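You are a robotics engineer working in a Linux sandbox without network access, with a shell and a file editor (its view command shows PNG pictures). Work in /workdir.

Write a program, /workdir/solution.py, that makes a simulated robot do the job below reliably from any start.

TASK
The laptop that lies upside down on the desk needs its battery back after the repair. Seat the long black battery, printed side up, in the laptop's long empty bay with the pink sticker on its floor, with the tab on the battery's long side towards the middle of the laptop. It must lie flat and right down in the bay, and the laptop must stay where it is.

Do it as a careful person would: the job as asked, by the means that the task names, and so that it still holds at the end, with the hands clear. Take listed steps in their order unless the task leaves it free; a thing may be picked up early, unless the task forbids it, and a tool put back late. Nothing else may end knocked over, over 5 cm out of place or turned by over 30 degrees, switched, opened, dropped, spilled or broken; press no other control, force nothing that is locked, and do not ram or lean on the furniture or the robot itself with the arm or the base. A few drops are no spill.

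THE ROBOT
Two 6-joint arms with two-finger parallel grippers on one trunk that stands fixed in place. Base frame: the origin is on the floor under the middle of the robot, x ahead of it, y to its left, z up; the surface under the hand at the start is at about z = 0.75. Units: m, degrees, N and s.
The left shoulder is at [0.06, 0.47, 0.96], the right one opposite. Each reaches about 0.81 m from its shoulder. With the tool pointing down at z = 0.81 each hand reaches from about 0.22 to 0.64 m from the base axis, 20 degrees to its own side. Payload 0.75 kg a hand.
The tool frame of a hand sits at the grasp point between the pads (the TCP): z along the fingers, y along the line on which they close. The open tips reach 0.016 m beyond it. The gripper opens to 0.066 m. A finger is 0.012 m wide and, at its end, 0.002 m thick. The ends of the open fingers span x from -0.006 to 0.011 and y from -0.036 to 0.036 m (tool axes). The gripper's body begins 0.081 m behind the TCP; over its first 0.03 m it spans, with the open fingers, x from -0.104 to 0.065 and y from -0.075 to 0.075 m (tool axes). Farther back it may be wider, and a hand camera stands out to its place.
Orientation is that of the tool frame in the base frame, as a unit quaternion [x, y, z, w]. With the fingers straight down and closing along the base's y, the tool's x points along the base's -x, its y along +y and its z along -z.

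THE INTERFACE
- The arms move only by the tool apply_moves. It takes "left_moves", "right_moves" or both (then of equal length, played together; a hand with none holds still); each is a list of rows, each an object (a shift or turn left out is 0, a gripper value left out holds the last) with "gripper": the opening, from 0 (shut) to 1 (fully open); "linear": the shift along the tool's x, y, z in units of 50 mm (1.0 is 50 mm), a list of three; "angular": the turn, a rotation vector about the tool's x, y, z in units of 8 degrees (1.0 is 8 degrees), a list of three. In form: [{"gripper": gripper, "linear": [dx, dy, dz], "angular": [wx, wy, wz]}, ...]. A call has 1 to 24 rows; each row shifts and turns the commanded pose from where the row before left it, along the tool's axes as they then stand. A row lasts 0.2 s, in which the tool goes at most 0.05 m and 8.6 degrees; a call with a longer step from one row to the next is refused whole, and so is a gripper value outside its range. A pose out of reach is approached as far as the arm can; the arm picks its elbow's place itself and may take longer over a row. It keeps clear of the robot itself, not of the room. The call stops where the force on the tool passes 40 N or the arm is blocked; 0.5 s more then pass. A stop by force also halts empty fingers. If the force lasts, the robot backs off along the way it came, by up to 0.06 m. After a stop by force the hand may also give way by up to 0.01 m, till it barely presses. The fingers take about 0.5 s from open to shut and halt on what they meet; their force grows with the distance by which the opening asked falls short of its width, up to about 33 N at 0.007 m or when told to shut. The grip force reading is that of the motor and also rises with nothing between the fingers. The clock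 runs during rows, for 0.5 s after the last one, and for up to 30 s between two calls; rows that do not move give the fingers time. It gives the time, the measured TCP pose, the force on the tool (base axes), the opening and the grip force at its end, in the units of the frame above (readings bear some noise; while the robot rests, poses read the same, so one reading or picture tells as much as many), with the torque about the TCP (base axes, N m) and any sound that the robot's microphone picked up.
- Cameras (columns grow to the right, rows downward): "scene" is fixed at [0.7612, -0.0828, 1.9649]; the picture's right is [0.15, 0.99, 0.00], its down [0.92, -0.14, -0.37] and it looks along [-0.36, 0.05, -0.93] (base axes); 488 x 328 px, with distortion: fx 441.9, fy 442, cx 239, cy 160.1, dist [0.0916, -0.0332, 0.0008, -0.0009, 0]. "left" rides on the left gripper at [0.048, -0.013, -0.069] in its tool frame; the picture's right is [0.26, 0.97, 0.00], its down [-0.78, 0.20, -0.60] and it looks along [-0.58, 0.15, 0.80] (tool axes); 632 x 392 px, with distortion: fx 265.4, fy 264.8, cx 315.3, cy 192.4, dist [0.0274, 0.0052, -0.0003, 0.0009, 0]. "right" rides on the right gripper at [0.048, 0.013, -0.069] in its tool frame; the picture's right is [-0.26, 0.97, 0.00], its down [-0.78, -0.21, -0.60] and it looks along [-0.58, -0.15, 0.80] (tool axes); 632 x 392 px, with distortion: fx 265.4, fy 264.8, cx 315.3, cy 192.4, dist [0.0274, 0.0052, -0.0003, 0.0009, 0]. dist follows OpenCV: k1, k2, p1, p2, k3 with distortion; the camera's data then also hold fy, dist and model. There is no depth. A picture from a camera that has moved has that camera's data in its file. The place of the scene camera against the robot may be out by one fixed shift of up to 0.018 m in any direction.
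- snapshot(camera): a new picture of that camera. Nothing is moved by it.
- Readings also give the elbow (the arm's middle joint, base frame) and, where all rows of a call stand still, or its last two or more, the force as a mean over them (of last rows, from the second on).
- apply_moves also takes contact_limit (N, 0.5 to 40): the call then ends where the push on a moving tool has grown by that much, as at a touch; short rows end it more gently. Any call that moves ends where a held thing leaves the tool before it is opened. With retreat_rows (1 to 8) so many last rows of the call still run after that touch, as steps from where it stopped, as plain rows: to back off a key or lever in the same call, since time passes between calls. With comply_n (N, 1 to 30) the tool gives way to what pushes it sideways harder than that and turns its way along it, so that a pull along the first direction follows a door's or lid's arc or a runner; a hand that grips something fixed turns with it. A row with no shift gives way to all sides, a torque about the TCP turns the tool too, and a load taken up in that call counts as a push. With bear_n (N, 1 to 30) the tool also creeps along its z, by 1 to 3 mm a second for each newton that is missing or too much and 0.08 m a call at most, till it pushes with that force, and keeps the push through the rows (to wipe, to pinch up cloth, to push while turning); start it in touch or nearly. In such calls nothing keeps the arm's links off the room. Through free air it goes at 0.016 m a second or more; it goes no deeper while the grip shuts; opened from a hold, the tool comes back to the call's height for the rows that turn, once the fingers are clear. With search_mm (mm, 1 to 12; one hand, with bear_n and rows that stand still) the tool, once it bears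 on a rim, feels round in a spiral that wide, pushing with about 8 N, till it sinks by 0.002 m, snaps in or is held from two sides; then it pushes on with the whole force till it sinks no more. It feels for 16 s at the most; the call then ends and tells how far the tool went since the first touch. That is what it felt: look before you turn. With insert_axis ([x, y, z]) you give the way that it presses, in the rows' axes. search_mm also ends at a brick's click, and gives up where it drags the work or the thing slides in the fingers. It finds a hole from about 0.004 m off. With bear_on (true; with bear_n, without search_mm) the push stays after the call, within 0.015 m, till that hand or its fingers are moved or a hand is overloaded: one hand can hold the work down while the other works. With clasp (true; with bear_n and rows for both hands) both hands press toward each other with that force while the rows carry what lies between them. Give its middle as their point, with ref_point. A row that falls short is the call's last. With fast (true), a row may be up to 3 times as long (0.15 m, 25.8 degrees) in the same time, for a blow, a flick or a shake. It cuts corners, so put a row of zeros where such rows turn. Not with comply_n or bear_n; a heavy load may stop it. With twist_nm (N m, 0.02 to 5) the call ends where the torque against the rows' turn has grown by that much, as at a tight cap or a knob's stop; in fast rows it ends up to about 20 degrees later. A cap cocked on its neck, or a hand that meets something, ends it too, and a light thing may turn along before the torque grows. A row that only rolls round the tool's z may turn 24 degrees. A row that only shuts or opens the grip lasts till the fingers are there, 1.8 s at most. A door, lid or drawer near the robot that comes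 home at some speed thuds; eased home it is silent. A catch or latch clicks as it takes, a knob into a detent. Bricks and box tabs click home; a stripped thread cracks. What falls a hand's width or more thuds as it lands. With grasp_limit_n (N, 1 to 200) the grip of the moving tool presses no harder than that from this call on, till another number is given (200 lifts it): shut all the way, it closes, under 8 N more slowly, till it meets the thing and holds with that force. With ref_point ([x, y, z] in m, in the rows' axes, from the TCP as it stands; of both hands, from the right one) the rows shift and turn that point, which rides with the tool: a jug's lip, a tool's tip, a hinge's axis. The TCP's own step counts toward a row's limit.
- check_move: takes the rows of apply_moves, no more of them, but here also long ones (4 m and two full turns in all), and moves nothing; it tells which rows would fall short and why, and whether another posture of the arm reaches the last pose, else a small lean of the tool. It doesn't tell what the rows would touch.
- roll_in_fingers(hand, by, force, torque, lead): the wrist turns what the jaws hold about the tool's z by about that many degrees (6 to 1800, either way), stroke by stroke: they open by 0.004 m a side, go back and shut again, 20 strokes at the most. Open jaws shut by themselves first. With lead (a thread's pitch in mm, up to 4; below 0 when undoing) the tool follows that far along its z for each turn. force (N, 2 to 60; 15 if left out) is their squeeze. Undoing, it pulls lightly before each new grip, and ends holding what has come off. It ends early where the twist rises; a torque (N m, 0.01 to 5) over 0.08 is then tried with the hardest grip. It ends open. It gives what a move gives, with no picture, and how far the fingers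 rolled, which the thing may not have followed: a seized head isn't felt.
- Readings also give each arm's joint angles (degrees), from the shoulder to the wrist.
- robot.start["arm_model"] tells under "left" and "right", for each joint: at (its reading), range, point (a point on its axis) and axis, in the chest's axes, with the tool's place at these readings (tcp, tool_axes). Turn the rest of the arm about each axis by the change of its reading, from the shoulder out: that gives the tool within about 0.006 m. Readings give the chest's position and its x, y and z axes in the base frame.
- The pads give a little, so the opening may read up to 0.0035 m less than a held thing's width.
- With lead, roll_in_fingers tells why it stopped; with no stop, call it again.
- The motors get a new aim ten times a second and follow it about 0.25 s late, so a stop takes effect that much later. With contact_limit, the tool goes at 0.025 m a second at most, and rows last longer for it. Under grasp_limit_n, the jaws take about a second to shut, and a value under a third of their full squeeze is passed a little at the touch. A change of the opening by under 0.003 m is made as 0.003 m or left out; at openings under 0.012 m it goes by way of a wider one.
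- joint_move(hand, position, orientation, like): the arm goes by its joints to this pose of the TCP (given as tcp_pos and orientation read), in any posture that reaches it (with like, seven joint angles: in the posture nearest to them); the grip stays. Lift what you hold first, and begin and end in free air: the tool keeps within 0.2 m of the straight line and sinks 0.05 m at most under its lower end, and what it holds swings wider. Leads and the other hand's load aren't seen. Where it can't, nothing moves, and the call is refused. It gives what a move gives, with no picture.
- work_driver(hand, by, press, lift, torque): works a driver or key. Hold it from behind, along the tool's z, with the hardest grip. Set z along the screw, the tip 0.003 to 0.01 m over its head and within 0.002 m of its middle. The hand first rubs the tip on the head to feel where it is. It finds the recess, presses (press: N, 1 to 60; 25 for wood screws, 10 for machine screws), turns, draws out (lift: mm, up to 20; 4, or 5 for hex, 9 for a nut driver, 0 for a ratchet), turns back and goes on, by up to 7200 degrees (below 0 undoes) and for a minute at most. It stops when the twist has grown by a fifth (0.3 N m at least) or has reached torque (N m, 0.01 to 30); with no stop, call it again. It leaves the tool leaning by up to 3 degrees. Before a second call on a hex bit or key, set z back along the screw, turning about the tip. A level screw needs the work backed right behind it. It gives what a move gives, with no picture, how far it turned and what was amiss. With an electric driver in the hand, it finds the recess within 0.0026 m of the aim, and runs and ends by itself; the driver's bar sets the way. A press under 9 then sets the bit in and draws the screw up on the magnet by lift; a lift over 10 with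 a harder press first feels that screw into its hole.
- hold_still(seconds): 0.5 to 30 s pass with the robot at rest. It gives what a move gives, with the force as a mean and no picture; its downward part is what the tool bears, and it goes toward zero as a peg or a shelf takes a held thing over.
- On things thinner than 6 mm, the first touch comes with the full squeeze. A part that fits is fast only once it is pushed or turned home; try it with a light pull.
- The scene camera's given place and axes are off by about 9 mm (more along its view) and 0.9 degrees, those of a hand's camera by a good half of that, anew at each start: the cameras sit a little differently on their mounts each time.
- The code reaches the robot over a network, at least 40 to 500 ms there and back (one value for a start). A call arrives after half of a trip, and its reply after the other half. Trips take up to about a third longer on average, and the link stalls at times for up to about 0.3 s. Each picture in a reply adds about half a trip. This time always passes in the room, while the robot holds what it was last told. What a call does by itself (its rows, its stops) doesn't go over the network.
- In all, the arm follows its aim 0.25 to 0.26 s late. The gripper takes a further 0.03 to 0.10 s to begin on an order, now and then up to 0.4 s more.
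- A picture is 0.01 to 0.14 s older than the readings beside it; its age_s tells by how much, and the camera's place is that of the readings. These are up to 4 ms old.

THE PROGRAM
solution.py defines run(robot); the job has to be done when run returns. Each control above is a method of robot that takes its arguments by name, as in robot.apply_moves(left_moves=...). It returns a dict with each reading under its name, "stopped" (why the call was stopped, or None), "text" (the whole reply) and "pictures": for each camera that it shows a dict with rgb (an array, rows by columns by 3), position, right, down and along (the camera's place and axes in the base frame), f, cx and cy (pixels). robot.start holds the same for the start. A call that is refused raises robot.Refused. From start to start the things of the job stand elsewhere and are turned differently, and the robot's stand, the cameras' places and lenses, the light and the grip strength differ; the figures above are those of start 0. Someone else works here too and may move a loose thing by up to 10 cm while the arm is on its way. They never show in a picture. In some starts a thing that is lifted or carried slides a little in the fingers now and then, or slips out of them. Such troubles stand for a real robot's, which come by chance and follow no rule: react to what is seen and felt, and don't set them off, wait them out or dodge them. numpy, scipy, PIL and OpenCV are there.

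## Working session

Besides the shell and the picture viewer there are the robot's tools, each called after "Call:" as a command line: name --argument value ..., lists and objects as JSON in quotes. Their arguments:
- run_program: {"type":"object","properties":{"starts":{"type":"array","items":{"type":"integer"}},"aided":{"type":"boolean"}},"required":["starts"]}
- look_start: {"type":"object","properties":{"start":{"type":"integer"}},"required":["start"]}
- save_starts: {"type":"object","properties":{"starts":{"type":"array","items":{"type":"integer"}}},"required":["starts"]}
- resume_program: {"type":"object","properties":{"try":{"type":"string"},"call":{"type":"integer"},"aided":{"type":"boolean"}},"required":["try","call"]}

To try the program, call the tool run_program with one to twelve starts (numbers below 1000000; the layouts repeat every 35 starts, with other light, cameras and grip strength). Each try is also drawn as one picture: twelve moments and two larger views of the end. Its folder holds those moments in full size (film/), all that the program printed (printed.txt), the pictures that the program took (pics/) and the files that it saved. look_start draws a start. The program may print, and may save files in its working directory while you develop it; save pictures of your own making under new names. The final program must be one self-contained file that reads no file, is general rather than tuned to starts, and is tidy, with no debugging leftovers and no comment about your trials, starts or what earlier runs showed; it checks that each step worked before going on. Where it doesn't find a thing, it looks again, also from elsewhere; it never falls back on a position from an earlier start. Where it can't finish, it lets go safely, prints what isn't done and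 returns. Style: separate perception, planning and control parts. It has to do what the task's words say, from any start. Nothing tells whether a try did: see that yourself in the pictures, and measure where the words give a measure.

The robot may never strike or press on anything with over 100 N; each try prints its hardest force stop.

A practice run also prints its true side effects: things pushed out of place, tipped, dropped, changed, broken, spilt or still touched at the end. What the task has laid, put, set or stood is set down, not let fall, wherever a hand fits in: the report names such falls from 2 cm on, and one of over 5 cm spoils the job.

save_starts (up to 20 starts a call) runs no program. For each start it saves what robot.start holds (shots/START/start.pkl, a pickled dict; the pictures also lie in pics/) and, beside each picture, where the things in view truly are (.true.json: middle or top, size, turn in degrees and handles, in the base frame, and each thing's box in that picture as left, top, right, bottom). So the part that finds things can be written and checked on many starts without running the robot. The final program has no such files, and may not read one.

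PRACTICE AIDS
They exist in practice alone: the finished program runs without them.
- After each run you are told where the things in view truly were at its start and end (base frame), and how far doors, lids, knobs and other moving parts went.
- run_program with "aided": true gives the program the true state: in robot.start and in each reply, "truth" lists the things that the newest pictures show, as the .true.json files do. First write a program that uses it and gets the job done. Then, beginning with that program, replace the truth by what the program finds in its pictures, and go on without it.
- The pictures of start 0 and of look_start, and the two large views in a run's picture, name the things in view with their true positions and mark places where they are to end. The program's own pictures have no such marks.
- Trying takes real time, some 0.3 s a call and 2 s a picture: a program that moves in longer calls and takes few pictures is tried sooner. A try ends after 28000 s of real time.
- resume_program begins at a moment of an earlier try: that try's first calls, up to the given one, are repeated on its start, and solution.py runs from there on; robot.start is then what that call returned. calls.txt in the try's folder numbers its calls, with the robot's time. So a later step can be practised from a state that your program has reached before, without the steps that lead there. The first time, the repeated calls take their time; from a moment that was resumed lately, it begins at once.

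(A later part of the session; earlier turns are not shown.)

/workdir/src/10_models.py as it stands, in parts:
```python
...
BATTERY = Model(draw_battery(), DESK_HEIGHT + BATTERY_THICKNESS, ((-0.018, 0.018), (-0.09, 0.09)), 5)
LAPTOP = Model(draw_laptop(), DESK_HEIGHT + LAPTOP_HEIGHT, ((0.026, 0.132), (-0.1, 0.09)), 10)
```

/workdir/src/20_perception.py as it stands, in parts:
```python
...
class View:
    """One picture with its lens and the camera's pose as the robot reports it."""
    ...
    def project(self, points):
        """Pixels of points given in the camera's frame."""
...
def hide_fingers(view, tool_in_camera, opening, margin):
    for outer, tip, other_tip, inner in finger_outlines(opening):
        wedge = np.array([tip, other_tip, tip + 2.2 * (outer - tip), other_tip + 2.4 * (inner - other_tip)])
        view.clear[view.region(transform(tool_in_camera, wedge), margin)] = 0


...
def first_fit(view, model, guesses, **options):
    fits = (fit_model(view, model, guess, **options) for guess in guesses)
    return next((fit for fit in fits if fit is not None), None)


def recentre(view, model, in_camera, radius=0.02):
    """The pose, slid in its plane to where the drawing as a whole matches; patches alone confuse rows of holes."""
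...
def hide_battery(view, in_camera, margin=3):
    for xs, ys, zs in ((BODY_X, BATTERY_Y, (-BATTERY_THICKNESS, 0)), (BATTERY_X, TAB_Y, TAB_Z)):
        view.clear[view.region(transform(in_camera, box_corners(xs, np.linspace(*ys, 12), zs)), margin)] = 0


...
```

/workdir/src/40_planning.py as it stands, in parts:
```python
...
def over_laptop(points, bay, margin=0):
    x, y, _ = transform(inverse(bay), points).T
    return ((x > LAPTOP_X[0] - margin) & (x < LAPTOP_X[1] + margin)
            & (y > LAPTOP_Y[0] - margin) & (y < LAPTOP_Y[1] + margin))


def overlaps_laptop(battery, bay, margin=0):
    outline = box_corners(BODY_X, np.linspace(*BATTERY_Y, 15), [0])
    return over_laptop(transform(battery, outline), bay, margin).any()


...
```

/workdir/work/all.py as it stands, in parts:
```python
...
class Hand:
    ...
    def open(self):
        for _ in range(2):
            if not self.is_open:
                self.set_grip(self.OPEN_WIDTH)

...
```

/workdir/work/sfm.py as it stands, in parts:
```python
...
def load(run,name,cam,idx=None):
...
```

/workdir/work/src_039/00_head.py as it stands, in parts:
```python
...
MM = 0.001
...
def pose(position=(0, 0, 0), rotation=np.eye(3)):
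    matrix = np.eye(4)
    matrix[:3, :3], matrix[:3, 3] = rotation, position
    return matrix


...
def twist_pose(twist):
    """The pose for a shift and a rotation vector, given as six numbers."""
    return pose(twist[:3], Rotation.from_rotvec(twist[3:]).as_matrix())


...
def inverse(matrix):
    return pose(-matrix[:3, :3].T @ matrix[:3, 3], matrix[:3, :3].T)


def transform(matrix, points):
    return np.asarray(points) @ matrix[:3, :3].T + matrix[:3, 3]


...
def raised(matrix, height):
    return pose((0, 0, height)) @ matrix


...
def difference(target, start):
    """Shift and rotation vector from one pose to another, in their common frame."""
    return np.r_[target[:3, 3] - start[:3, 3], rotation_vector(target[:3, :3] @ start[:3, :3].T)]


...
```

```bash
cd /workdir && sed -n 123,345p runs/045_start173/dev.txt | grep -v "fit B 0 " | sed 's/ lag .* t / t /' | cut -c1-170; cat work/v1.py
```

```text
== hook_in
 #61 l to [409.5  50.2 820.2] miss [ 1.2 -1.1  2.1 -0.3 -0.6  0.1] F [15.3, -15.9, -8.1] t 115.1 elbow 81
 #62 l to [409.5  50.2 820.2] miss [ 0.3 -0.9  1.7 -0.5 -0.2 -0.1] F [-10.1, 8.5, 0.3] t 116.0 elbow 81
 #63 l to [409.5  50.2 783.2] miss [ 1.  -1.3  2.6 -0.3 -0.1  0.2] F [-3.0, 3.9, 2.8] t 117.2 elbow 82
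 #64 l to [409.5  50.2 772.2] miss [ 1.9 -2.3 13.4 -0.6 -0.1  0.8] F [-6.5, 7.0, 19.0] t 118.2 elbow 82
== LAY ('lay', -84, -30, 2) [-82.  -32.3  -2.6  -0.6  -0.1   2.8]
 #65 grip 60 0.0589 0.0
 #66 l to [409.9  46.1 822.3] miss [-0.1 -0.6 -0.7 -0.2 -0.1  0. ] F [1.8, -1.7, -8.4] t 120.8 elbow 81
!! SETBACK laid on purpose
== recover
 #67 grip 66 0.0658 0.0
 #68 l to [409.6  45.5 860. ] miss [-0.5 -0.4 -1.7 -0.   0.1 -0.2] F [-0.4, 0.7, -8.6] t 123.3 elbow 79
== find_battery
 #69 l to [409.3  89.5 884.2] miss [ 1.2  0.7 -3.7 -0.1  0.3  0.5] F [-12.7, 15.4, -1.3] t 124.8 elbow 71
     fit B 40 1.0 [-0.8 -4.   0.6 -0.1  0.9  0.7]
     fit B 40 1.0 [ 0.7  0.5  0.6 -0.1  0.9  0.7]
     fit B 40 1.0 [ -0.5   0.7   0.8   4.9 -14.3   2.1]
     fit B 40 1.0 [ -0.    0.8  -0.6   4.9 -14.3   2.1]
     fit B 38 1.0 [ 0.6  0.2 -0.1  4.7 13.7 -0.3]
     fit B 40 1.0 [  0.5   0.4   0.3  -0.4 -14.9   0.6]
     fit B 40 1.0 [-0.3  0.9  0.5  5.7  0.8  1.2]
     fit B 40 1.0 [ 1.2 -0.5  0.6 -0.1  0.9  1.2]
     fit B 38 1.0 [ 1.3 -0.6 -0.  -0.4 15.6  1.2]
     fit B 25 0.66 [-0.6  0.5 -1.1  9.1  9.8 -1.1]
     fit B 13 0.37 None
     fit B 11 0.3 None
     fit B 12 0.34 None
     fit B 17 0.47 None
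     fit B 16 0.5 None
     fit B 15 0.47 None
     fit L 108 0.86 [ 3.1  0.5 -1.   0.3  0.5 -0.7]
   BAY True [480.8  67.6 781. ] -2.2
 #70 bat True [404.4  44.1 769.1] 1.2 0.5 misread [1.2 0.2 1.6] mount [-3.3  1.5  0.9]
 #71 l to [409.7  54.9 850.3] miss [-0.8  3.5 -1.3  0.6  0.1 -0.2] F [-12.9, 16.5, -0.1] t 135.3 elbow 63
     fit B 56 1.0 [ 1.2  0.2 -0.2  0.1  0.   0. ]
     fit L 115 0.88 [ 1.1 -0.7 -0.1 -0.1 -0.   0. ]
   BAY True [481.9  67.9 781. ] -2.2
 #72 bat True [405.6  44.4 769. ] 1.2 0.5 misread [1.4 0.2 1.6] mount [-3.3  1.5  1.2]
== LIES [-75.3 -26.5 -12.   -0.2   0.4   3.4]
== relay
== pull
 #73 l to [408.4  46.6 835.2] miss [0.9 1.  0.4 0.2 0.3 0.1] F [-12.9, 15.8, 0.3] t 141.5 elbow 61
 #74 grip 0 0.0 26.0
 #75 l to [408.4  46.6 795.2] miss [ 2.3 -2.6  4.  -0.  -0.1  0.1] F [3.5, -3.8, 4.7] t 144.6 tips [-72.9 -29.    1.9] elbow 61
 #76 l to [408.4  46.6 795.2] miss [-0.5 -0.7 -0.2 -0.1 -0.1 -0. ] F [16.4, -20.4, -5.7] t 145.5 tips [-75.8 -27.2  -2.2] elbow 63
 #77 l to [408.4  46.6 775.2] miss [ 0.6 -2.6  9.  -0.4 -0.4 -0. ] F [-4.7, 6.0, 13.5] t 147.6 tips [-74.5 -29.2 -13.1] elbow 63
 #78 push_on [13.2, -15.0, -1.0] [-105.6    5.8  -12.8]
 #79 l to [379.1  80.3 860. ] miss [-2.1  0.5 -3.4  0.  -0.1  0.2] F [0.4, 0.5, -8.6] t 153.5 elbow 80
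 #80 grip 66 0.0658 0.2
== find_battery
 #81 l to [378.8 124.  885.2] miss [ 0.5 -3.4  3.5 -0.7 -0.7 -0.2] F [10.5, -12.5, -3.9] t 159.1 elbow 86
     fit B 1 0.03 None
     fit B 31 1.0 [-0.1  0.9  1.7  5.4  0.2  1.2]
     fit B 31 1.0 [ 0.3  0.3  1.7 -0.3  0.3 -0. ]
     fit B 31 1.0 [-0.1  1.  -0.2  5.4  0.2  1.2]
     fit B 21 0.68 [-0.1 -0.1 -1.4  3.7  9.8  0.1]
     fit B 22 0.71 [-0.9 -1.4 -4.4  3.8 10.   0.1]
     fit B 27 0.87 [-0.3 -3.1 -5.2 -1.1 11.7  0.2]
     fit B 31 1.0 [  3.7  -4.1  -7.6  -0.5 -14.8  -0.1]
     fit B 31 1.0 [ -0.7   1.2   1.9  -0.7 -15.    1. ]
     fit B 31 1.0 [ -0.3   0.9   1.4   4.8 -14.6   2. ]
     fit B 15 0.5 None
     fit B 11 0.38 None
     fit B 15 0.5 None
     fit B 6 0.25 None
     fit B 8 0.33 None
     fit B 8 0.36 None
 #82 bat True [393.7  54.6 768. ] 1.2 0.0 misread [-0.1  0.6  1.3] mount [-3.3  1.5  1.2]
 #83 l to [399.   65.4 849.2] miss [-1.2  6.   0.   0.2  0.1 -0.3] F [-13.0, 14.2, -0.8] t 168.3 elbow 71
     fit B 58 1.0 [ 2.5  0.6 -0.5  0.1  0.   0.1]
     fit L 96 0.89 [ 2.2 -0.3 -1.1  0.2 -0.4 -0. ]
   BAY True [481.5  67.4 781. ] -2.2
 #84 bat True [395.6  55.  769.3] 1.3 0.5 misread [1.6 0.4 1.7] mount [-3.3  1.5  1.2]
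== LIES [-85.4 -15.7 -11.7  -0.1   0.5   3.5]
== pick_up
 #85 l to [401.5  56.  822.3] miss [ 1.5 -3.9  6.  -0.4  0.1 -0.4] F [13.0, -14.3, -4.7] t 171.9 elbow 82
     fit B 47 1.0 [ 1.5  1.5 -0.1  0.1 -1.   0.2]
     fit L 76 0.84 [-5.   1.   1.6  0.4 -0.7  0.2]
   BAY True [482.  69. 781.] -2.0
 #86 bat True [396.3  56.1 768.8] 1.5 0.4 misread [ 1.2 -0.   2.4] mount [-3.3  1.5  0.9]
 #87 l to [401.9  57.4 821.9] miss [ 2.4 -1.2  2.9 -0.3 -0.2 -0.1] F [14.6, -12.6, -5.3] t 174.3 elbow 84
     fit B 50 1.0 [-0.2 -0.1  0.4  0.1  0.1 -0.1]
     fit L 77 0.88 [-0.2 -0.2  0.4 -0.1  0.1 -0. ]
   BAY True [481.9  68.9 781. ] -2.0
 #88 bat True [396.2  56.1 768.7] 1.5 0.3 misread [0.7 0.  2.4] mount [-3.3  1.5  0.9]
 #89 l to [401.8  57.2 796.8] miss [-0.7  2.6 -1.1  0.4  0.3  0. ] F [2.5, -1.8, 4.7] t 176.8 elbow 85
     fit B 82 0.96 [ 0.   0.4 -0.5 -0.2  0.1 -0.1]
     fit L 33 0.8 [-14.    9.7   9.9  -0.1   6.    0. ]
   BAY True [469.1  99.1 781. ] -2.0
 #90 bat True [399.1  56.4 750.9] 1.4 5.7 misread [-16.2  -0.1  -3.6] mount [-3.3  1.5  0.9]
!! SETBACK the battery has been moved
== recover
 #91 l to [401.7  59.7 860. ] miss [-2.3 -0.7 -3.4 -0.1  0.2 -0. ] F [-1.0, 0.2, -8.6] t 179.8 elbow 82
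== find_battery
 #92 l to [403.6  97.2 867.1] miss [-1.1  0.8 -4.1 -0.1 -0.1  0.2] F [-13.5, 14.7, -1.5] t 181.3 elbow 70
     fit B 39 1.0 [ 6.1 -2.4 -0.4 -0.3  0.5  0. ]
     fit B 39 1.0 [  0.4  -7.9 -10.6 -12.6  -4.7  -2.1]
     fit B 14 0.37 None
     fit B 39 1.0 [ -2.9  -9.4 -10.7 -12.9  11.3   0.1]
     fit B 17 0.45 None
     fit B 23 0.59 [  7.1  -8.  -14.9  -5.6 -11.2   0.1]
     fit B 39 1.0 [  1.6 -10.  -16.4  -6.7  -4.5   0.3]
     fit B 17 0.52 None
     fit B 39 1.0 [ -3.8 -11.5 -17.5  -6.6  11.6   1.5]
     fit B 39 1.0 [ -3.2  -9.2 -16.7  -0.7  11.5   1.6]
     fit B 39 1.0 [  2.1  -9.4 -15.9  -6.6  -4.5   1.6]
     fit B 17 0.52 None
     fit B 13 0.36 None
     fit B 13 0.33 None
     fit B 13 0.34 None
     fit B 10 0.31 None
     fit L 39 0.34 None
     fit L 7 0.05 None
   BAY False [469.1  99.1 781. ] -2.0
 #93 bat True [405.2  54.2 751.1] 1.4 5.2 misread [-16.2  -0.1  -3.6] mount [-3.3  1.5  0.9]
 #94 l to [410.4  65.  832.3] miss [ 1.3  3.1 -2.4  0.5  0.1 -0.2] F [-13.9, 17.1, 0.4] t 192.4 elbow 60
     fit B 56 1.0 [-1.9  0.8 -1.6  0.1 -0.   0.1]
     fit L 29 0.25 None
     fit L 12 0.09 None
   BAY False [469.1  99.1 781. ] -2.0
 #95 bat True [403.4  54.9 749.3] 1.4 5.2 misread [-16.2  -0.1  -3.6] mount [-3.3  1.5  0.9]
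== LIES [-64.1 -46.5 -31.7  -0.7  -5.2   3.5]
== relay
== pull
 #96 l to [412.9  67.  860. ] miss [-0.9 -1.2  0.2 -0.1  0.1  0.1] F [-0.4, -0.6, -8.4] t 196.6 elbow 57
 #97 l to [406.2  57.2 815.5] miss [ 1.6 -0.8 -0.6  0.1  0.1 -0.1] F [-10.4, 13.4, 0.9] t 200.9 elbow 59
 #98 grip 0 0.0 25.8
 #99 l to [406.2  57.2 775.5] miss [ 1.  -0.3  2.9 -0.  -0.2  0.3] F [2.8, -3.3, 5.2] t 203.9 tips [-63.  -46.8 -18.8] elbow 61
 #100 l to [406.2  57.2 775.5] miss [-0.1  0.4  0.1  0.1 -0.   0.3] F [3.3, -3.3, 4.1] t 204.7 tips [-64.2 -46.1 -21.6] elbow 62
 #101 l to [406.2  57.2 755.5] miss [ 0.8 -1.6 10.5 -0.4 -0.4  0.1] F [-8.9, 10.7, 15.7] t 206.8 tips [-63.1 -48.2 -31.2] elbow 62
 #102 push_on [12.0, -14.7, -0.5] [-92.7 -17.3 -30.4]
 #103 l to [378.3  87.8 860. ] miss [-1.9 -1.6  0.1 -0.1  0.1 -0.3] F [0.0, 0.0, -8.3] t 213.0 elbow 76
 #104 grip 66 0.0658 0.0
== find_battery
 #105 l to [376.  134.3 865.5] miss [ 0.2 -3.   4.5 -0.7 -0.5 -0.1] F [13.2, -14.8, -1.2] t 218.6 elbow 84
     fit B 31 1.0 [  1.5  -8.4 -12.   -6.9  -4.8  -2. ]
     fit B 31 1.0 [  2.4  -7.9 -11.6  -6.8  -4.7   0.5]
     fit B 13 0.42 None
     fit B 31 1.0 [  1.5 -10.  -14.   -6.9  -4.8  -2. ]
     fit B 12 0.39 None
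     fit B 31 1.0 [ -2.5  -9.8 -13.2  -7.   11.2  -0.8]
     fit B 11 0.37 None
     fit B 31 1.0 [ -2.9  -9.9 -13.8  -7.   11.2  -0.8]
     fit B 12 0.4 None
     fit B 13 0.42 None
     fit B 31 1.0 [ -2.2 -13.8 -17.7  -6.5  11.3   1.7]
     fit B 11 0.35 None
     fit B 8 0.27 None
     fit B 11 0.34 None
     fit B 8 0.29 None
     fit L 31 0.33 None
     fit L 5 0.05 None
     fit L 0 0.0 None
   BAY False [469.1  99.1 781. ] -2.0
 #106 bat True [394.2  63.5 753.2] 1.7 4.8 misread [-16.2  -0.1  -3.6] mount [-3.3  1.5  0.9]
 #107 l to [399.4  74.4 834.4] miss [ 0.   2.5 -1.5  0.4  0.2 -0. ] F [-12.5, 14.6, 0.4] t 228.6 elbow 66
     fit B 53 1.0 [-1.   1.5 -3.5 -0.1 -0.3  0.2]
     fit L 39 0.36 None
     fit L 10 0.08 None
   BAY False [469.1  99.1 781. ] -2.0
 #108 bat True [393.4  65.  749.6] 1.8 5.1 misread [-16.2  -0.1  -3.6] mount [-3.3  1.5  0.9]
== LIES [-74.4 -36.8 -31.4  -0.8  -5.    3.9]
== relay
== pull
 #109 l to [401.1  75.8 860. ] miss [-0.3 -0.4 -5.1  0.2  0.2 -0.2] F [-1.1, -0.5, -8.7] t 232.5 elbow 64
 #110 l to [396.2  67.3 815.8] miss [ 1.3 -0.6  0.6 -0.1  0.1 -0.4] F [2.8, -4.0, 5.5] t 236.6 elbow 66
 #111 grip 0 0.0 25.9
 #112 l to [396.2  67.3 775.8] miss [ 2.  -0.8  1.8  0.2 -0.3  0.1] F [2.3, -2.9, 5.3] t 239.6 tips [-72.3 -37.4 -19.6] elbow 67
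 #113 l to [396.2  67.3 755.8] miss [ 2.2 -1.7 10.2 -0.2 -0.4  0.3] F [-1.1, 3.6, 16.3] t 241.8 tips [-72.  -38.4 -31.2] elbow 67
 #114 push_on [11.8, -14.1, 0.5] [-104.6   -4.2  -30.5]
 #115 l to [366.9 101.2 860. ] miss [-3.1  1.8 -3.3  0.2  0.4  0. ] F [0.1, 0.9, -8.6] t 247.8 elbow 82
 #116 grip 66 0.0661 0.1
== find_battery
 #117 l to [365.8 144.4 865.8] miss [ 1.4 -2.4  3.4 -0.5 -0.4  0.3] F [12.6, -12.5, -3.8] t 253.4 elbow 88
     fit B 17 0.52 None
     fit B 16 0.48 None
     fit B 33 0.97 [  1.5  -8.1 -12.1  -6.6  -4.6  -1.3]
     fit B 33 1.0 [  1.5 -12.4 -12.9 -12.3  -4.6  -1.1]
     fit B 12 0.36 None
     fit B 34 1.0 [ -2.4  -9.6 -12.9  -6.8  11.4  -0.1]
     fit B 33 0.97 [  1.9  -8.  -12.2  -6.5  -4.5   0.9]
     fit B 34 1.0 [ -2.9  -9.7 -13.8  -6.8  11.4  -0.1]
     fit B 15 0.44 None
     fit B 12 0.36 None
     fit B 9 0.31 None
     fit B 34 1.0 [ -3.5 -11.2 -19.5  -0.8  11.4   0.8]
     fit B 17 0.53 None
     fit B 7 0.24 None
     fit B 9 0.33 None
 #118 bat True [370.   81.7 768. ] 2.5 0.0 misread [-0.6  0.2  0.9] mount [-3.3  1.5  1.2]
 #119 l to [375.   92.7 849.2] miss [-2.2  5.3 -0.2  0.6  0.7  0. ] F [-9.4, 12.2, 2.4] t 262.1 elbow 82
     fit B 60 1.0 [ 1.2 -0.2 -1.1 -0.4 -0.4 -0.1]
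 #120 bat True [370.7  82.1 768. ] 2.4 0.0 misread [0.6 0.6 1.3] mount [-3.3  1.5  1.2]
== LIES [-97.8 -20.5 -13.   -0.   -0.    4.4]
== pick_up
 #121 l to [376.1  83.2 821.1] miss [ 0.6 -4.1  3.8 -0.1 -0.3 -0.1] F [11.5, -13.4, -4.5] t 264.9 elbow 94
     fit B 49 1.0 [ 1.6  1.5  0.6  0.4 -0.8  0.2]
 #122 bat True [371.5  83.3 768. ] 2.6 0.0 misread [-0.   0.2  2.1] mount [-3.3  1.5  1.2]
 #123 l to [376.9  84.5 796.1] miss [-0.2 -1.2  0.4 -0.4 -0.2 -0.2] F [0.9, -0.8, 6.3] t 266.8 elbow 96
     fit B 77 0.96 [-0.4  0.2 -0.2 -0.1 -0.  -0.1]
 #124 bat True [371.1  83.6 768. ] 2.5 0.0 misread [0.2 0.3 2.1] mount [-3.3  1.5  1.2]
 #125 l to [376.6  84.7 776.1] miss [ 0.5 -1.6  0.4 -0.3 -0.2  0.2] F [2.6, -3.4, 5.5] t 268.6 elbow 97
     fit B 102 0.84 [-0.   0.3 -0.3  0.1 -0.1  0. ]
 #126 bat True [371.   83.9 768. ] 2.5 0.0 misread [0.5 0.2 2.2] mount [-3.3  1.5  1.2]
 #127 l to [376.5  85.  776.1] miss [ 1.3  0.3 -0.2 -0.1 -0.   0. ] F [8.8, -9.4, -8.1] t 270.4 elbow 97
     fit B 106 0.88 [ 0.  -0.1  0.5  0.1  0.1 -0.1]
 #128 bat True [371.1  83.7 768. ] 2.4 0.0 misread [0.  0.2 2.1] mount [-3.3  1.5  1.2]
 #129 l to [376.5  84.8 776.1] miss [ 1.1  0.8  0.2 -0.2 -0.1  0.1] F [8.2, -10.0, -8.9] t 272.1 elbow 97
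     fit B 103 0.86 [-0.2 -0.   0.1 -0.  -0.1  0. ]
 #130 bat True [370.9  83.7 768. ] 2.5 0.0 misread [-0.   0.2  2.2] mount [-3.3  1.5  1.2]
 #131 l to [376.3  84.8 776.1] miss [ 1.6  2.1 -0.1  0.2 -0.1  0. ] F [7.0, -6.8, -2.8] t 273.9 elbow 97
 #132 l to [376.3  84.8 776.1] miss [ 0.3  2.3 -2.3  0.2  0.1  0.2] F [-3.7, 3.9, 4.7] t 274.8 elbow 97
 #133 l to [376.3  84.8 776.1] miss [ 0.1  1.  -1.4  0.3  0.1 -0.1] F [-1.4, 1.6, -8.5] t 275.7 elbow 97
     fit B 112 0.88 [-0.1  0.2  0.  -0.1 -0.  -0. ]
 #134 bat True [370.8  83.9 768. ] 2.4 0.0 misread [-0.1  0.3  2.2] mount [-3.3  1.5  1.2]
 #135 grip 0 0.0557 32.7
 #136 l to [375.7  85.5 820.1] miss [-2.7 -0.  -1.6  0.2  0.4  0.1] F [0.9, -1.0, -13.3] t 279.6 elbow 96
     fit B 101 0.83 [ 0.7  0.3 -0.5  0.1  0.1 -0. ]
 #137 held [-0.6  0.1 -0.3  0.1 -0.3 -0.2] depth 10.4 0.0557
== hook_in
 #138 l to [373.2  81.1 820.6] miss [-1.7  0.3 -1.2  0.3 -0.2 -0.1] F [-13.5, 11.5, -0.5] t 282.9 elbow 84
import pickle,sys,numpy as np,cv2
run=sys.argv[1]; calls=[int(a) for a in sys.argv[3:]]
R=pickle.load(open(f'runs/{run}/rec.pkl','rb'))
ims=[]
for c in calls:
    r=min(R,key=lambda r:abs(r[0]-c)); im=r[2].copy()
    if sys.argv[2]!='full':
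        x0,y0,x1,y1,k=map(int,sys.argv[2].split(',')); im=cv2.resize(im[y0:y1,x0:x1],None,fx=k,fy=k,interpolation=cv2.INTER_CUBIC)
    im=(255*(im/255.)**0.7).astype(np.uint8)
    cv2.putText(im,str(r[0]),(5,20),0,0.7,(255,255,0),2); ims.append(im)
while len(ims)%2: ims.append(ims[0]*0)
cv2.imwrite('work/v.png',np.vstack([np.hstack(ims[i:i+2]) for i in range(0,len(ims),2)])[...,::-1])
```

```bash
cd /workdir && cat > work/st1.py <<'E'
import glob,re,numpy as np
np.set_printoptions(precision=1,suppress=True,linewidth=200)
rows=[]
for f in sorted(glob.glob('runs/0[34]*/dev.txt')):
    ph=''
    for i,l in enumerate(open(f)):
        if l.startswith('=='): ph=l.split()[1]
        m=re.match(r'\s+fit L (\d+) ([\d.]+) \[(.*)\]',l)
        if m: rows.append((f[5:-8],i+1,ph,int(m[1]),float(m[2]),np.array(m[3].split(),float)))
print(len(rows))
import collections
by=collections.defaultdict(list)
for r in rows: by[r[2]].append(r)
for k,v in by.items():
    n=np.array([r[3] for r in v]); t=np.array([np.hypot(*r[5][3:5]) for r in v]); z=np.array([abs(r[5][2]) for r in v])
    print(k,len(v),'n pct',np.percentile(n,[0,5,50]),'tilt',np.percentile(t,[50,95,100]),'z',np.percentile(z,[50,95,100]))
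for r in rows:
    if r[3]<45 or (np.hypot(*r[5][3:5])>3 and r[2]!='find_laptop'): print(r)
E
python3 work/st1.py | cut -c1-150 | head -80; python3 work/v1.py 045_start173 full 88 90
```

```text
1188
find_laptop 46 n pct [ 90.   95.8 108. ] tilt [2.6 4.6 5.7] z [1.9 5.2 6.7]
slide_lock 204 n pct [45.  51.  79.5] tilt [0.2 0.9 1.3] z [0.3 1.6 3.5]
pick_up 170 n pct [12.  31.5 74. ] tilt [0.2 1.1 6.2] z [0.4 2.8 9.9]
hook_in 348 n pct [25. 40. 56.] tilt [0.2 1.2 4.4] z [0.3 2.  5.6]
find_battery 146 n pct [11.  35.2 55. ] tilt [0.3 1.1 6.4] z [0.5 2.8 5. ]
push_home 53 n pct [52. 59. 75.] tilt [0.4 1.2 1.4] z [0.5 2.1 3.2]
nudge 33 n pct [43. 45. 52.] tilt [0.1 0.4 0.5] z [0.2 0.4 0.7]
press 55 n pct [45.  53.7 71. ] tilt [0.2 0.4 0.5] z [0.2 0.7 0.9]
 27 n pct [36. 49. 60.] tilt [0.3 0.5 0.5] z [0.3 0.8 1.1]
prise_up 25 n pct [47. 49. 56.] tilt [0.1 0.4 0.4] z [0.2 0.8 0.8]
push_along 81 n pct [ 46.  60. 105.] tilt [0.1 0.4 0.5] z [0.2 0.5 0.7]
('030_start36', 141, 'pick_up', 12, 0.6, array([ 8. , -3. , -0.2,  0.4,  0.4,  0.1]))
('030_start36', 182, 'find_battery', 20, 0.71, array([-1.8, -1.1,  3.3,  1.6,  1.1, -0. ]))
('030_start36', 190, 'pick_up', 37, 0.69, array([-0.2,  0.9, -0.7, -0. , -0.8, -0. ]))
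('030_start36', 259, 'pick_up', 41, 0.98, array([-0.2, -3.5,  0.1, -0.6,  0.3, -0.1]))
('030_start36', 266, 'pick_up', 18, 0.72, array([-2.1,  8.3,  1.1, -0.7,  4.2, -0.8]))
('030_start36', 280, 'hook_in', 67, 0.74, array([ 0.7, -0.7, -2.8,  1.1, -3.6,  0.8]))
('030_start36', 312, 'pick_up', 37, 0.84, array([-0.8, -0.5,  1.7,  0.6,  0.5,  0.5]))
('030_start36', 319, 'pick_up', 21, 1.0, array([ -2. , -14.5,   0. ,  -0.2,   3.5,   0.2]))
('030_start36', 325, 'pick_up', 27, 0.96, array([-11.5,  -1.4,   3.5,  -1.1,   2.6,  -1.4]))
('030_start36', 335, 'find_battery', 94, 0.85, array([-0.4,  0.4, -2.8,  0.4, -6.4,  0.4]))
('030_start36', 350, 'pick_up', 37, 0.86, array([ 0.2, -0.5,  1.2,  0.8,  0.5,  0.6]))
('030_start36', 357, 'pick_up', 20, 0.95, array([  2.5, -11.4,  -4. ,  -0.2,   4. ,   0. ]))
('030_start36', 371, 'hook_in', 87, 0.81, array([-8.2,  1.5, -2.7, -1. , -4.3, -1. ]))
('030_start37', 125, 'hook_in', 25, 0.83, array([-2.9,  4.4,  0.2, -2.7,  1.6, -0.6]))
('030_start39', 476, 'find_battery', 41, 0.76, array([-0.1,  0.6, -0. ,  0.2, -0.6, -0.2]))
('030_start39', 526, 'hook_in', 28, 0.85, array([-0.1,  0.1, -0.3,  0.4, -1.5, -0.7]))
('030_start39', 595, 'pick_up', 32, 0.71, array([-0.7, -8.8,  0.3,  0.8, -0.2,  0.6]))
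('030_start39', 602, 'pick_up', 31, 0.7, array([ 3.5, -4. , -5.4, -5.2,  3.3, -4.6]))
('030_start39', 780, 'pick_up', 44, 0.92, array([0.6, 0.4, 0.4, 0. , 0. , 0.3]))
('030_start39', 789, 'pick_up', 30, 0.81, array([ 3. , -2.6, -3.1, -0. , -1.6, -0.1]))
('030_start39', 888, 'hook_in', 34, 0.69, array([ 2.5,  0. , -0.3, -0. , -0.2, -0.2]))
('032_start102', 439, 'pick_up', 35, 0.62, array([ 2.2,  0.1, -0. ,  0.3, -0.1, -0.1]))
('032_start102', 448, 'pick_up', 39, 0.66, array([ 2.3, -0.1,  0.8, -0.5,  0.3, -0.1]))
('032_start102', 570, 'hook_in', 36, 0.88, array([ 2.1,  0.1,  0.9, -0.1,  0.3,  0. ]))
('032_start102', 1497, 'nudge', 43, 0.73, array([ 1.1, -0.5,  0.2,  0.4, -0.1,  0.1]))
('032_start36', 347, 'find_battery', 41, 0.93, array([ 1.6, -1.7, -0.9,  0.1, -0.5,  0.3]))
('032_start36', 412, 'find_battery', 39, 0.93, array([ 1. , -0.7, -0.6,  0. , -0.3,  0.2]))
('032_start36', 477, 'find_battery', 43, 0.93, array([ 1.8, -1.6, -1. , -0. , -0.4,  0.1]))
('032_start36', 542, 'find_battery', 42, 0.89, array([ 1.2, -0.6, -0.8,  0. , -0.4,  0.1]))
('032_start36', 607, 'find_battery', 43, 0.93, array([ 2.6, -1.6, -1.2,  0.1, -0.3,  0.2]))
('032_start37', 324, 'find_battery', 40, 0.93, array([ 2.1, -1.4, -0.1,  0.1,  0.1,  0.2]))
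('032_start37', 390, 'find_battery', 40, 0.91, array([ 1.9, -1.5, -0.3,  0.2, -0. ,  0.2]))
('032_start37', 423, 'find_battery', 40, 0.93, array([ 1.6, -0.9,  0.2,  0.1,  0.1,  0. ]))
('032_start37', 487, 'find_battery', 37, 0.9, array([ 1.8, -1.2, -0.6,  0.1, -0. ,  0.1]))
('032_start37', 551, 'find_battery', 40, 0.93, array([ 1.7, -0.3, -0.1, -0.1, -0.2,  0.1]))
('032_start37', 616, 'find_battery', 39, 0.95, array([ 1.8, -0.8, -0.7,  0.2, -0.1,  0.2]))
('032_start37', 649, 'find_battery', 36, 0.88, array([ 2.1, -0.9,  0.1, -0. , -0. , -0. ]))
('032_start37', 714, 'find_battery', 43, 0.96, array([ 1.8, -1.4,  0.1,  0.1,  0. ,  0.2]))
('032_start37', 779, 'find_battery', 39, 0.95, array([ 1.7, -0.1,  0.2,  0.2, -0.1,  0. ]))
('032_start37', 845, 'find_battery', 42, 0.95, array([ 1.3, -1.3, -0.1,  0.1, -0.1,  0.2]))
('036_start102', 18, '', 36, 0.8, array([ 3.3, -0.5,  0.3, -0.2,  0.3, -0.1]))
('037_start102', 68, 'hook_in', 39, 0.93, array([ 2.8, -0. , -0. , -0.1,  0.2,  0. ]))
('038_start102', 278, 'hook_in', 40, 0.71, array([ 2.3, -0.2, -0.9,  0.3, -0.2,  0.1]))
('038_start102', 334, 'pick_up', 36, 0.64, array([ 1. , -0. ,  1.1, -0.1,  0.1, -0.2]))
('038_start102', 428, 'hook_in', 41, 0.85, array([ 2.2, -0. ,  0.9, -0.2,  0.3,  0.1]))
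('038_start102', 434, 'hook_in', 38, 0.83, array([ 3.1, -0.6, -0.5, -0. ,  0. , -0.1]))
('038_start36', 323, 'find_battery', 44, 0.77, array([ 0.1,  0.4,  0.8, -0.3,  0.4, -0.4]))
('038_start37', 308, 'pick_up', 43, 0.7, array([ 2.4, -0.1, -1.5,  0.6, -0.4,  0.2]))
('038_start37', 391, 'hook_in', 43, 0.84, array([ 2.1,  0.1,  0.5, -0.3,  0.5, -0.2]))
('039_start145', 139, 'hook_in', 41, 0.93, array([ 2.2,  0. , -0.5, -0.7, -0.1,  0. ]))
('039_start145', 149, 'hook_in', 37, 0.86, array([ 0.9, -0.2,  0.4,  0.2,  0.1,  0.1]))
('039_start148', 1171, 'hook_in', 42, 0.89, array([ 3.8, -0.7, -2. , -1.1,  0.1, -0.1]))
('039_start150', 129, 'hook_in', 41, 0.93, array([ 0.4,  0.1, -0.3, -0.6, -1.6,  0.1]))
('039_start150', 134, 'hook_in', 42, 0.84, array([ 1.2, -0.6, -0.5,  0.4, -0.4,  0.1]))
('039_start150', 139, 'hook_in', 43, 0.81, array([ 1.1, -0.2,  0.2, -0.1,  0. , -0. ]))
('039_start151', 267, 'hook_in', 43, 0.81, array([ 1. ,  0. ,  0.2, -0.3,  0.1, -0. ]))
('039_start155', 99, 'find_battery', 32, 0.82, array([ 1. ,  7.6, -2.3, -0.4, -0.2,  1.6]))
('039_start155', 104, 'find_battery', 35, 0.8, array([ 0.7,  5.1, -0. ,  0. ,  0.1, -0.2]))
('039_start155', 111, 'pick_up', 18, 0.64, array([-0.5, -0.3,  0.4,  0.2, -0. , -0.1]))
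('041_start148', 137, 'hook_in', 38, 0.93, array([ 3.2, -1.2, -0.9, -1.1, -0.1, -0.4]))
('041_start148', 147, 'hook_in', 33, 0.77, array([ 1.1, -1. ,  0.3, -0.1,  0. ,  0. ]))
('041_start148', 152, 'hook_in', 41, 0.85, array([ 1.2, -1.9, -0.2, -0.4,  0.1, -0.1]))
('041_start148', 167, 'hook_in', 42, 0.89, array([ 1. , -1.3, -0. ,  0.2, -0. ,  0.1]))
('043_start157', 248, 'hook_in', 39, 0.97, array([ 0.5,  0.5,  0.2, -0.7, -0.4, -0.2]))
('043_start157', 253, 'hook_in', 37, 0.97, array([ 1.6, -0.6, -1.8,  0.2, -0.9,  0.2]))
('043_start157', 258, 'hook_in', 33, 0.89, array([ 0.9, -0.1,  0.4,  0.1,  0. ,  0.1]))
('043_start157', 263, 'hook_in', 37, 0.86, array([ 1. ,  0.4,  0.2, -0.3,  0.1, -0.3]))
('043_start157', 268, 'hook_in', 41, 0.91, array([ 1.3, -0.2, -0.8,  0.1, -0.3,  0.1]))
```

View /workdir/work/v.png

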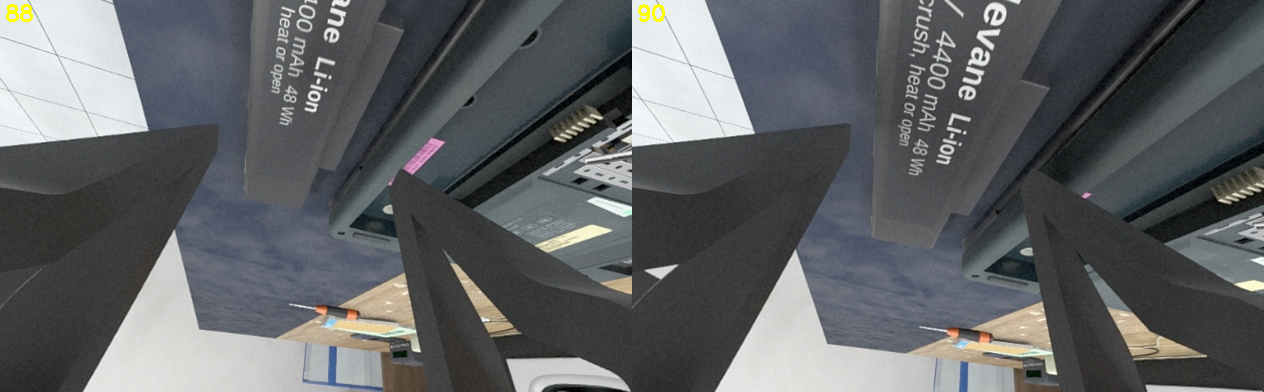

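```bash
cd /workdir; cat work/lib.py; cat > work/st2.py <<'E'
import sys,pickle,numpy as np,cv2
src=''.join(open(f'/workdir/src/{n}').read() for n in ('00_head.py','10_models.py','20_perception.py','30_control.py','40_planning.py'))
exec(src)
np.set_printoptions(precision=2,suppress=True,linewidth=200)
def mkview(r):
    n,side,rgb,lens,dist,P,mount,op=r
    v=View(dict(rgb=rgb,f=lens[0,0],fy=lens[1,1],cx=lens[0,2],cy=lens[1,2],dist=dist,right=P[:3,0],down=P[:3,1],along=P[:3,2],position=P[:3,3]))
    hide_fingers(v,mount,op,5); return v
last={}
sp0=solve_pose
def solve_pose(view,start,prior,points,pixels,weights,reach):
    o=sp0(view,start,prior,points,pixels,weights,reach)
    T,miss=o[:2]; k=miss<0.5
    f=lambda T: np.einsum("nij,nj->ni",weights[k],view.project(transform(T,points[k]))-pixels[k]).ravel()
    J=np.column_stack([(f(T@twist_pose(1e-6*a))-f(T))/1e-6 for a in np.eye(6)])
    C=np.linalg.inv(J.T@J+1e-6*np.eye(6)); sd=np.sqrt(np.diag(C))
    last.update(n=int(k.sum()),sd=np.r_[sd[:3]*1e3,np.degrees(sd[3:])]); return o
for run in sys.argv[1:]:
    R=pickle.load(open(f'/workdir/runs/{run}/rec.pkl','rb')); start,ST=pickle.load(open(f'/workdir/runs/{run}/state.pkl','rb'))
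    for r in R:
        ks=[k for k in ST if isinstance(k,int) and k<=r[0]]
        if not ks: continue
        hs,js=ST[max(ks)]
        if js['bay'] is None: continue
        v=mkview(r); h=hs[0 if r[1]=='left' else 1]; tag='-'
        if h['held'] is not None:
            B=r[6]@h['held']; tag='held'
            if not over_laptop((v.pose@B)[:3,3],js['bay'],-0.015): continue
            hide_battery(v,B)
        elif js['battery'] is not None:
            if not overlaps_laptop(js['battery'],js['bay'],0.025): continue
            B=first_fit(v,BATTERY,(inverse(v.pose)@raised(js['battery'],-d) for d in (0,6*MM,12*MM)))
            if B is None: continue
            hide_battery(v,B); tag='loose'
        g=inverse(v.pose)@js['bay']
        f=first_fit(v,LAPTOP,[recentre(v,LAPTOP,g),g])
        if f is None: continue
        d=difference(inverse(g)@f,np.eye(4))
        print(run,r[0],tag,last['n'],'sd',last['sd'],'d',np.round(np.r_[d[:3]*1e3,np.degrees(d[3:])],1),flush=True)
E
(python3 work/st2.py 045_start173 030_start36 039_start155 041_start148 043_start157 > work/st2a.txt 2>&1 &  python3 work/st2.py 030_start39 030_start37 038_start102 045_start171 044_start169 044_start173 > work/st2b.txt 2>&1; wait); cat work/st2a.txt work/st2b.txt | wc -l; cat work/st2a.txt work/st2b.txt | python3 -c "
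import sys,re,numpy as np
L=[(l.strip(),np.array(re.search(r'sd \[(.*?)\]',l)[1].split(),float)) for l in sys.stdin if ' sd ' in l]
L.sort(key=lambda x:-x[1][3:].max())
for l,s in L[:32]: print(l)
print(np.percentile([s for l,s in L],[50,90],axis=0))
"
```

```text
import glob
_ns={}
exec(compile(''.join(open(f).read() for f in sorted(glob.glob('/workdir/src/*.py'))),'/workdir/work/all.py','exec'),globals())
open('/workdir/work/all.py','w').write(''.join(open(f).read() for f in sorted(glob.glob('/workdir/src/*.py'))))
import pickle,json,time
np.set_printoptions(precision=2,suppress=True,linewidth=200)
def tool_of(r,c): return pose(r[c+'_tcp_pos'],Rotation.from_quat(r[c+'_orientation']).as_matrix())
def tw(T):
    d=difference(T,np.eye(4));return np.r_[d[:3]*1e3,np.degrees(d[3:])]
def rec_view(r):
    n,side,rgb,lens,dist,P,mount,op=r
    v=View(dict(rgb=rgb,f=lens[0,0],fy=lens[1,1],cx=lens[0,2],cy=lens[1,2],dist=dist,right=P[:3,0],down=P[:3,1],along=P[:3,2],position=P[:3,3]))
    hide_fingers(v,mount,op,5); return v
def overlay(v,model,T,reach=3):
    pts,pix,w,tried=match_patches(v,model,T,reach)
    im=cv2.resize((255*(v.rgb/255.)**0.6).astype(np.uint8),None,fx=2,fy=2,interpolation=cv2.INTER_CUBIC)
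    im[cv2.resize(v.clear,None,fx=2,fy=2,interpolation=cv2.INTER_NEAREST)==0]//=2
    pr=v.project(transform(T,pts))
    for a,b,ww in zip(pr,pix,w):
        e=np.linalg.norm(ww@(a-b))
        cv2.circle(im,tuple(int(2*x) for x in a),3,(0,255,0) if e<0.5 else (255,0,0),-1)
        cv2.line(im,tuple(int(2*x) for x in a),tuple(int(2*x) for x in a+8*(b-a)),(255,255,0),1)
    return im
361
030_start36 130 loose 21 sd [224.64  78.52 179.42 113.12   8.65 142.77] d [ -2.  -14.5   0.   -0.2   3.5   0.2]
030_start36 142 loose 20 sd [117.07 142.54  89.31  83.52   6.67 108.95] d [  2.5 -11.4  -4.   -0.2   4.    0. ]
030_start36 112 loose 18 sd [189.46  49.46 156.46  70.1    5.6   84.58] d [-2.1  8.3  1.1 -0.7  4.2 -0.8]
030_start36 68 loose 12 sd [ 4.57  4.88 13.03 11.6   8.63  2.13] d [ 8.  -3.  -0.2  0.4  0.4  0.1]
044_start173 19 loose 11 sd [ 8.71 15.75 19.35  3.97  5.91  3.83] d [-1.5  0.1 -0.8  0.6 -0.1  0.5]
030_start36 132 loose 27 sd [10.54 16.74  7.82  4.53  3.57  5.86] d [-4.5 18.6  3.5 -1.1  2.6 -1.4]
045_start173 90 loose 33 sd [ 6.62 26.36  4.45  4.04  3.54  5.42] d [-14.   29.7   9.9  -0.1   6.    0. ]
045_start173 19 - 13 sd [ 9.14 15.03 16.08  2.56  4.48  2.52] d [10.7  1.7  0.8  0.2  1.2  1.3]
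044_start173 17 - 13 sd [10.13 16.87 16.2   2.75  4.39  2.75] d [ 9.2 -0.6  2.8 -0.3  1.3  0.9]
044_start173 23 loose 15 sd [ 5.94  9.72 10.7   2.06  3.44  2.03] d [ 1.2  2.4 -1.1  0.1  0.2  0. ]
030_start39 160 loose 31 sd [ 9.42 20.71  9.41  2.75  3.3   2.79] d [ 3.5 -4.  -5.4 -5.2  3.3 -4.6]
030_start37 116 - 25 sd [1.14 2.52 3.3  2.41 2.64 1.06] d [ 18.7 -10.2  -0.2   0.   -0.4  -4.5]
030_start36 128 loose 37 sd [3.37 0.96 3.93 1.94 2.16 1.52] d [-0.8  0.5  1.7  0.6  0.5  0.5]
030_start36 87 loose 37 sd [1.08 0.65 4.76 2.1  1.35 0.55] d [-0.2  0.9 -0.7 -0.  -0.8 -0. ]
043_start157 119 held 37 sd [1.52 1.41 5.06 2.08 2.04 0.6 ] d [ 0.   0.4  0.2 -0.3  0.1 -0.3]
030_start36 140 loose 37 sd [3.25 0.97 3.67 1.79 2.   1.43] d [-0.8  0.5  1.2  0.8  0.5  0.6]
030_start37 336 - 34 sd [0.88 2.37 3.22 1.68 1.95 0.85] d [ 19.1 -10.4  -0.4  -0.4   0.5  -4.7]
030_start37 148 - 31 sd [1.03 2.56 3.19 1.86 1.94 0.96] d [ 19.7 -10.3  -0.9  -0.1   0.4  -4.7]
030_start37 176 - 29 sd [1.02 2.65 3.4  1.85 1.92 0.95] d [ 18.9 -10.1  -0.9  -0.2   0.4  -4.6]
030_start37 240 - 32 sd [0.93 2.48 3.29 1.76 1.91 0.93] d [19.4 -9.6 -1.9 -0.   0.4 -4.6]
030_start37 272 - 36 sd [0.81 2.29 3.06 1.64 1.9  0.81] d [ 18.9 -10.   -1.7  -0.5   0.3  -4.6]
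030_start39 207 loose 30 sd [4.1  2.52 4.28 1.84 1.33 1.77] d [ 3.  -2.6 -3.1 -0.  -1.6 -0.1]
030_start39 130 loose 41 sd [0.65 0.89 3.96 1.79 0.97 0.43] d [-13.1  12.6  -0.    0.2  -0.6  -0.2]
030_start37 208 - 30 sd [0.91 2.58 3.16 1.68 1.78 0.91] d [ 19.5 -10.5  -1.2  -0.6   0.1  -4.8]
030_start36 110 loose 41 sd [2.46 1.6  2.98 1.55 1.77 1.38] d [ 0.8  0.5  0.1 -0.6  0.3 -0.1]
030_start37 304 - 31 sd [0.9  2.57 3.12 1.76 1.74 0.94] d [19.5 -9.8 -2.  -0.4  0.1 -4.8]
030_start39 158 loose 32 sd [2.2  1.37 2.95 1.69 1.67 1.2 ] d [ 0.3  8.2  0.3  0.8 -0.2  0.6]
030_start39 132 loose 48 sd [0.82 0.55 2.61 1.18 1.64 0.52] d [ 0.5  1.4 -0.1 -0.2  0.4  0.2]
043_start157 121 held 41 sd [0.51 0.37 1.75 1.55 0.88 0.23] d [ 0.3 -0.2 -0.8  0.1 -0.3  0.1]
043_start157 123 held 45 sd [0.45 0.31 1.55 1.4  0.85 0.23] d [-0.  -0.1 -0.1  0.  -0.   0. ]
041_start148 19 - 23 sd [0.72 8.68 6.23 1.21 1.39 0.55] d [-13.3  -9.2  11.9   1.4   1.9   0.9]
039_start155 37 loose 18 sd [1.85 3.05 1.75 1.12 0.7  1.38] d [ 0.5 -0.3  0.4  0.2 -0.  -0.1]
[[0.34 0.36 0.85 0.49 0.44 0.22]
 [1.24 1.41 2.67 1.09 0.92 0.66]]
```

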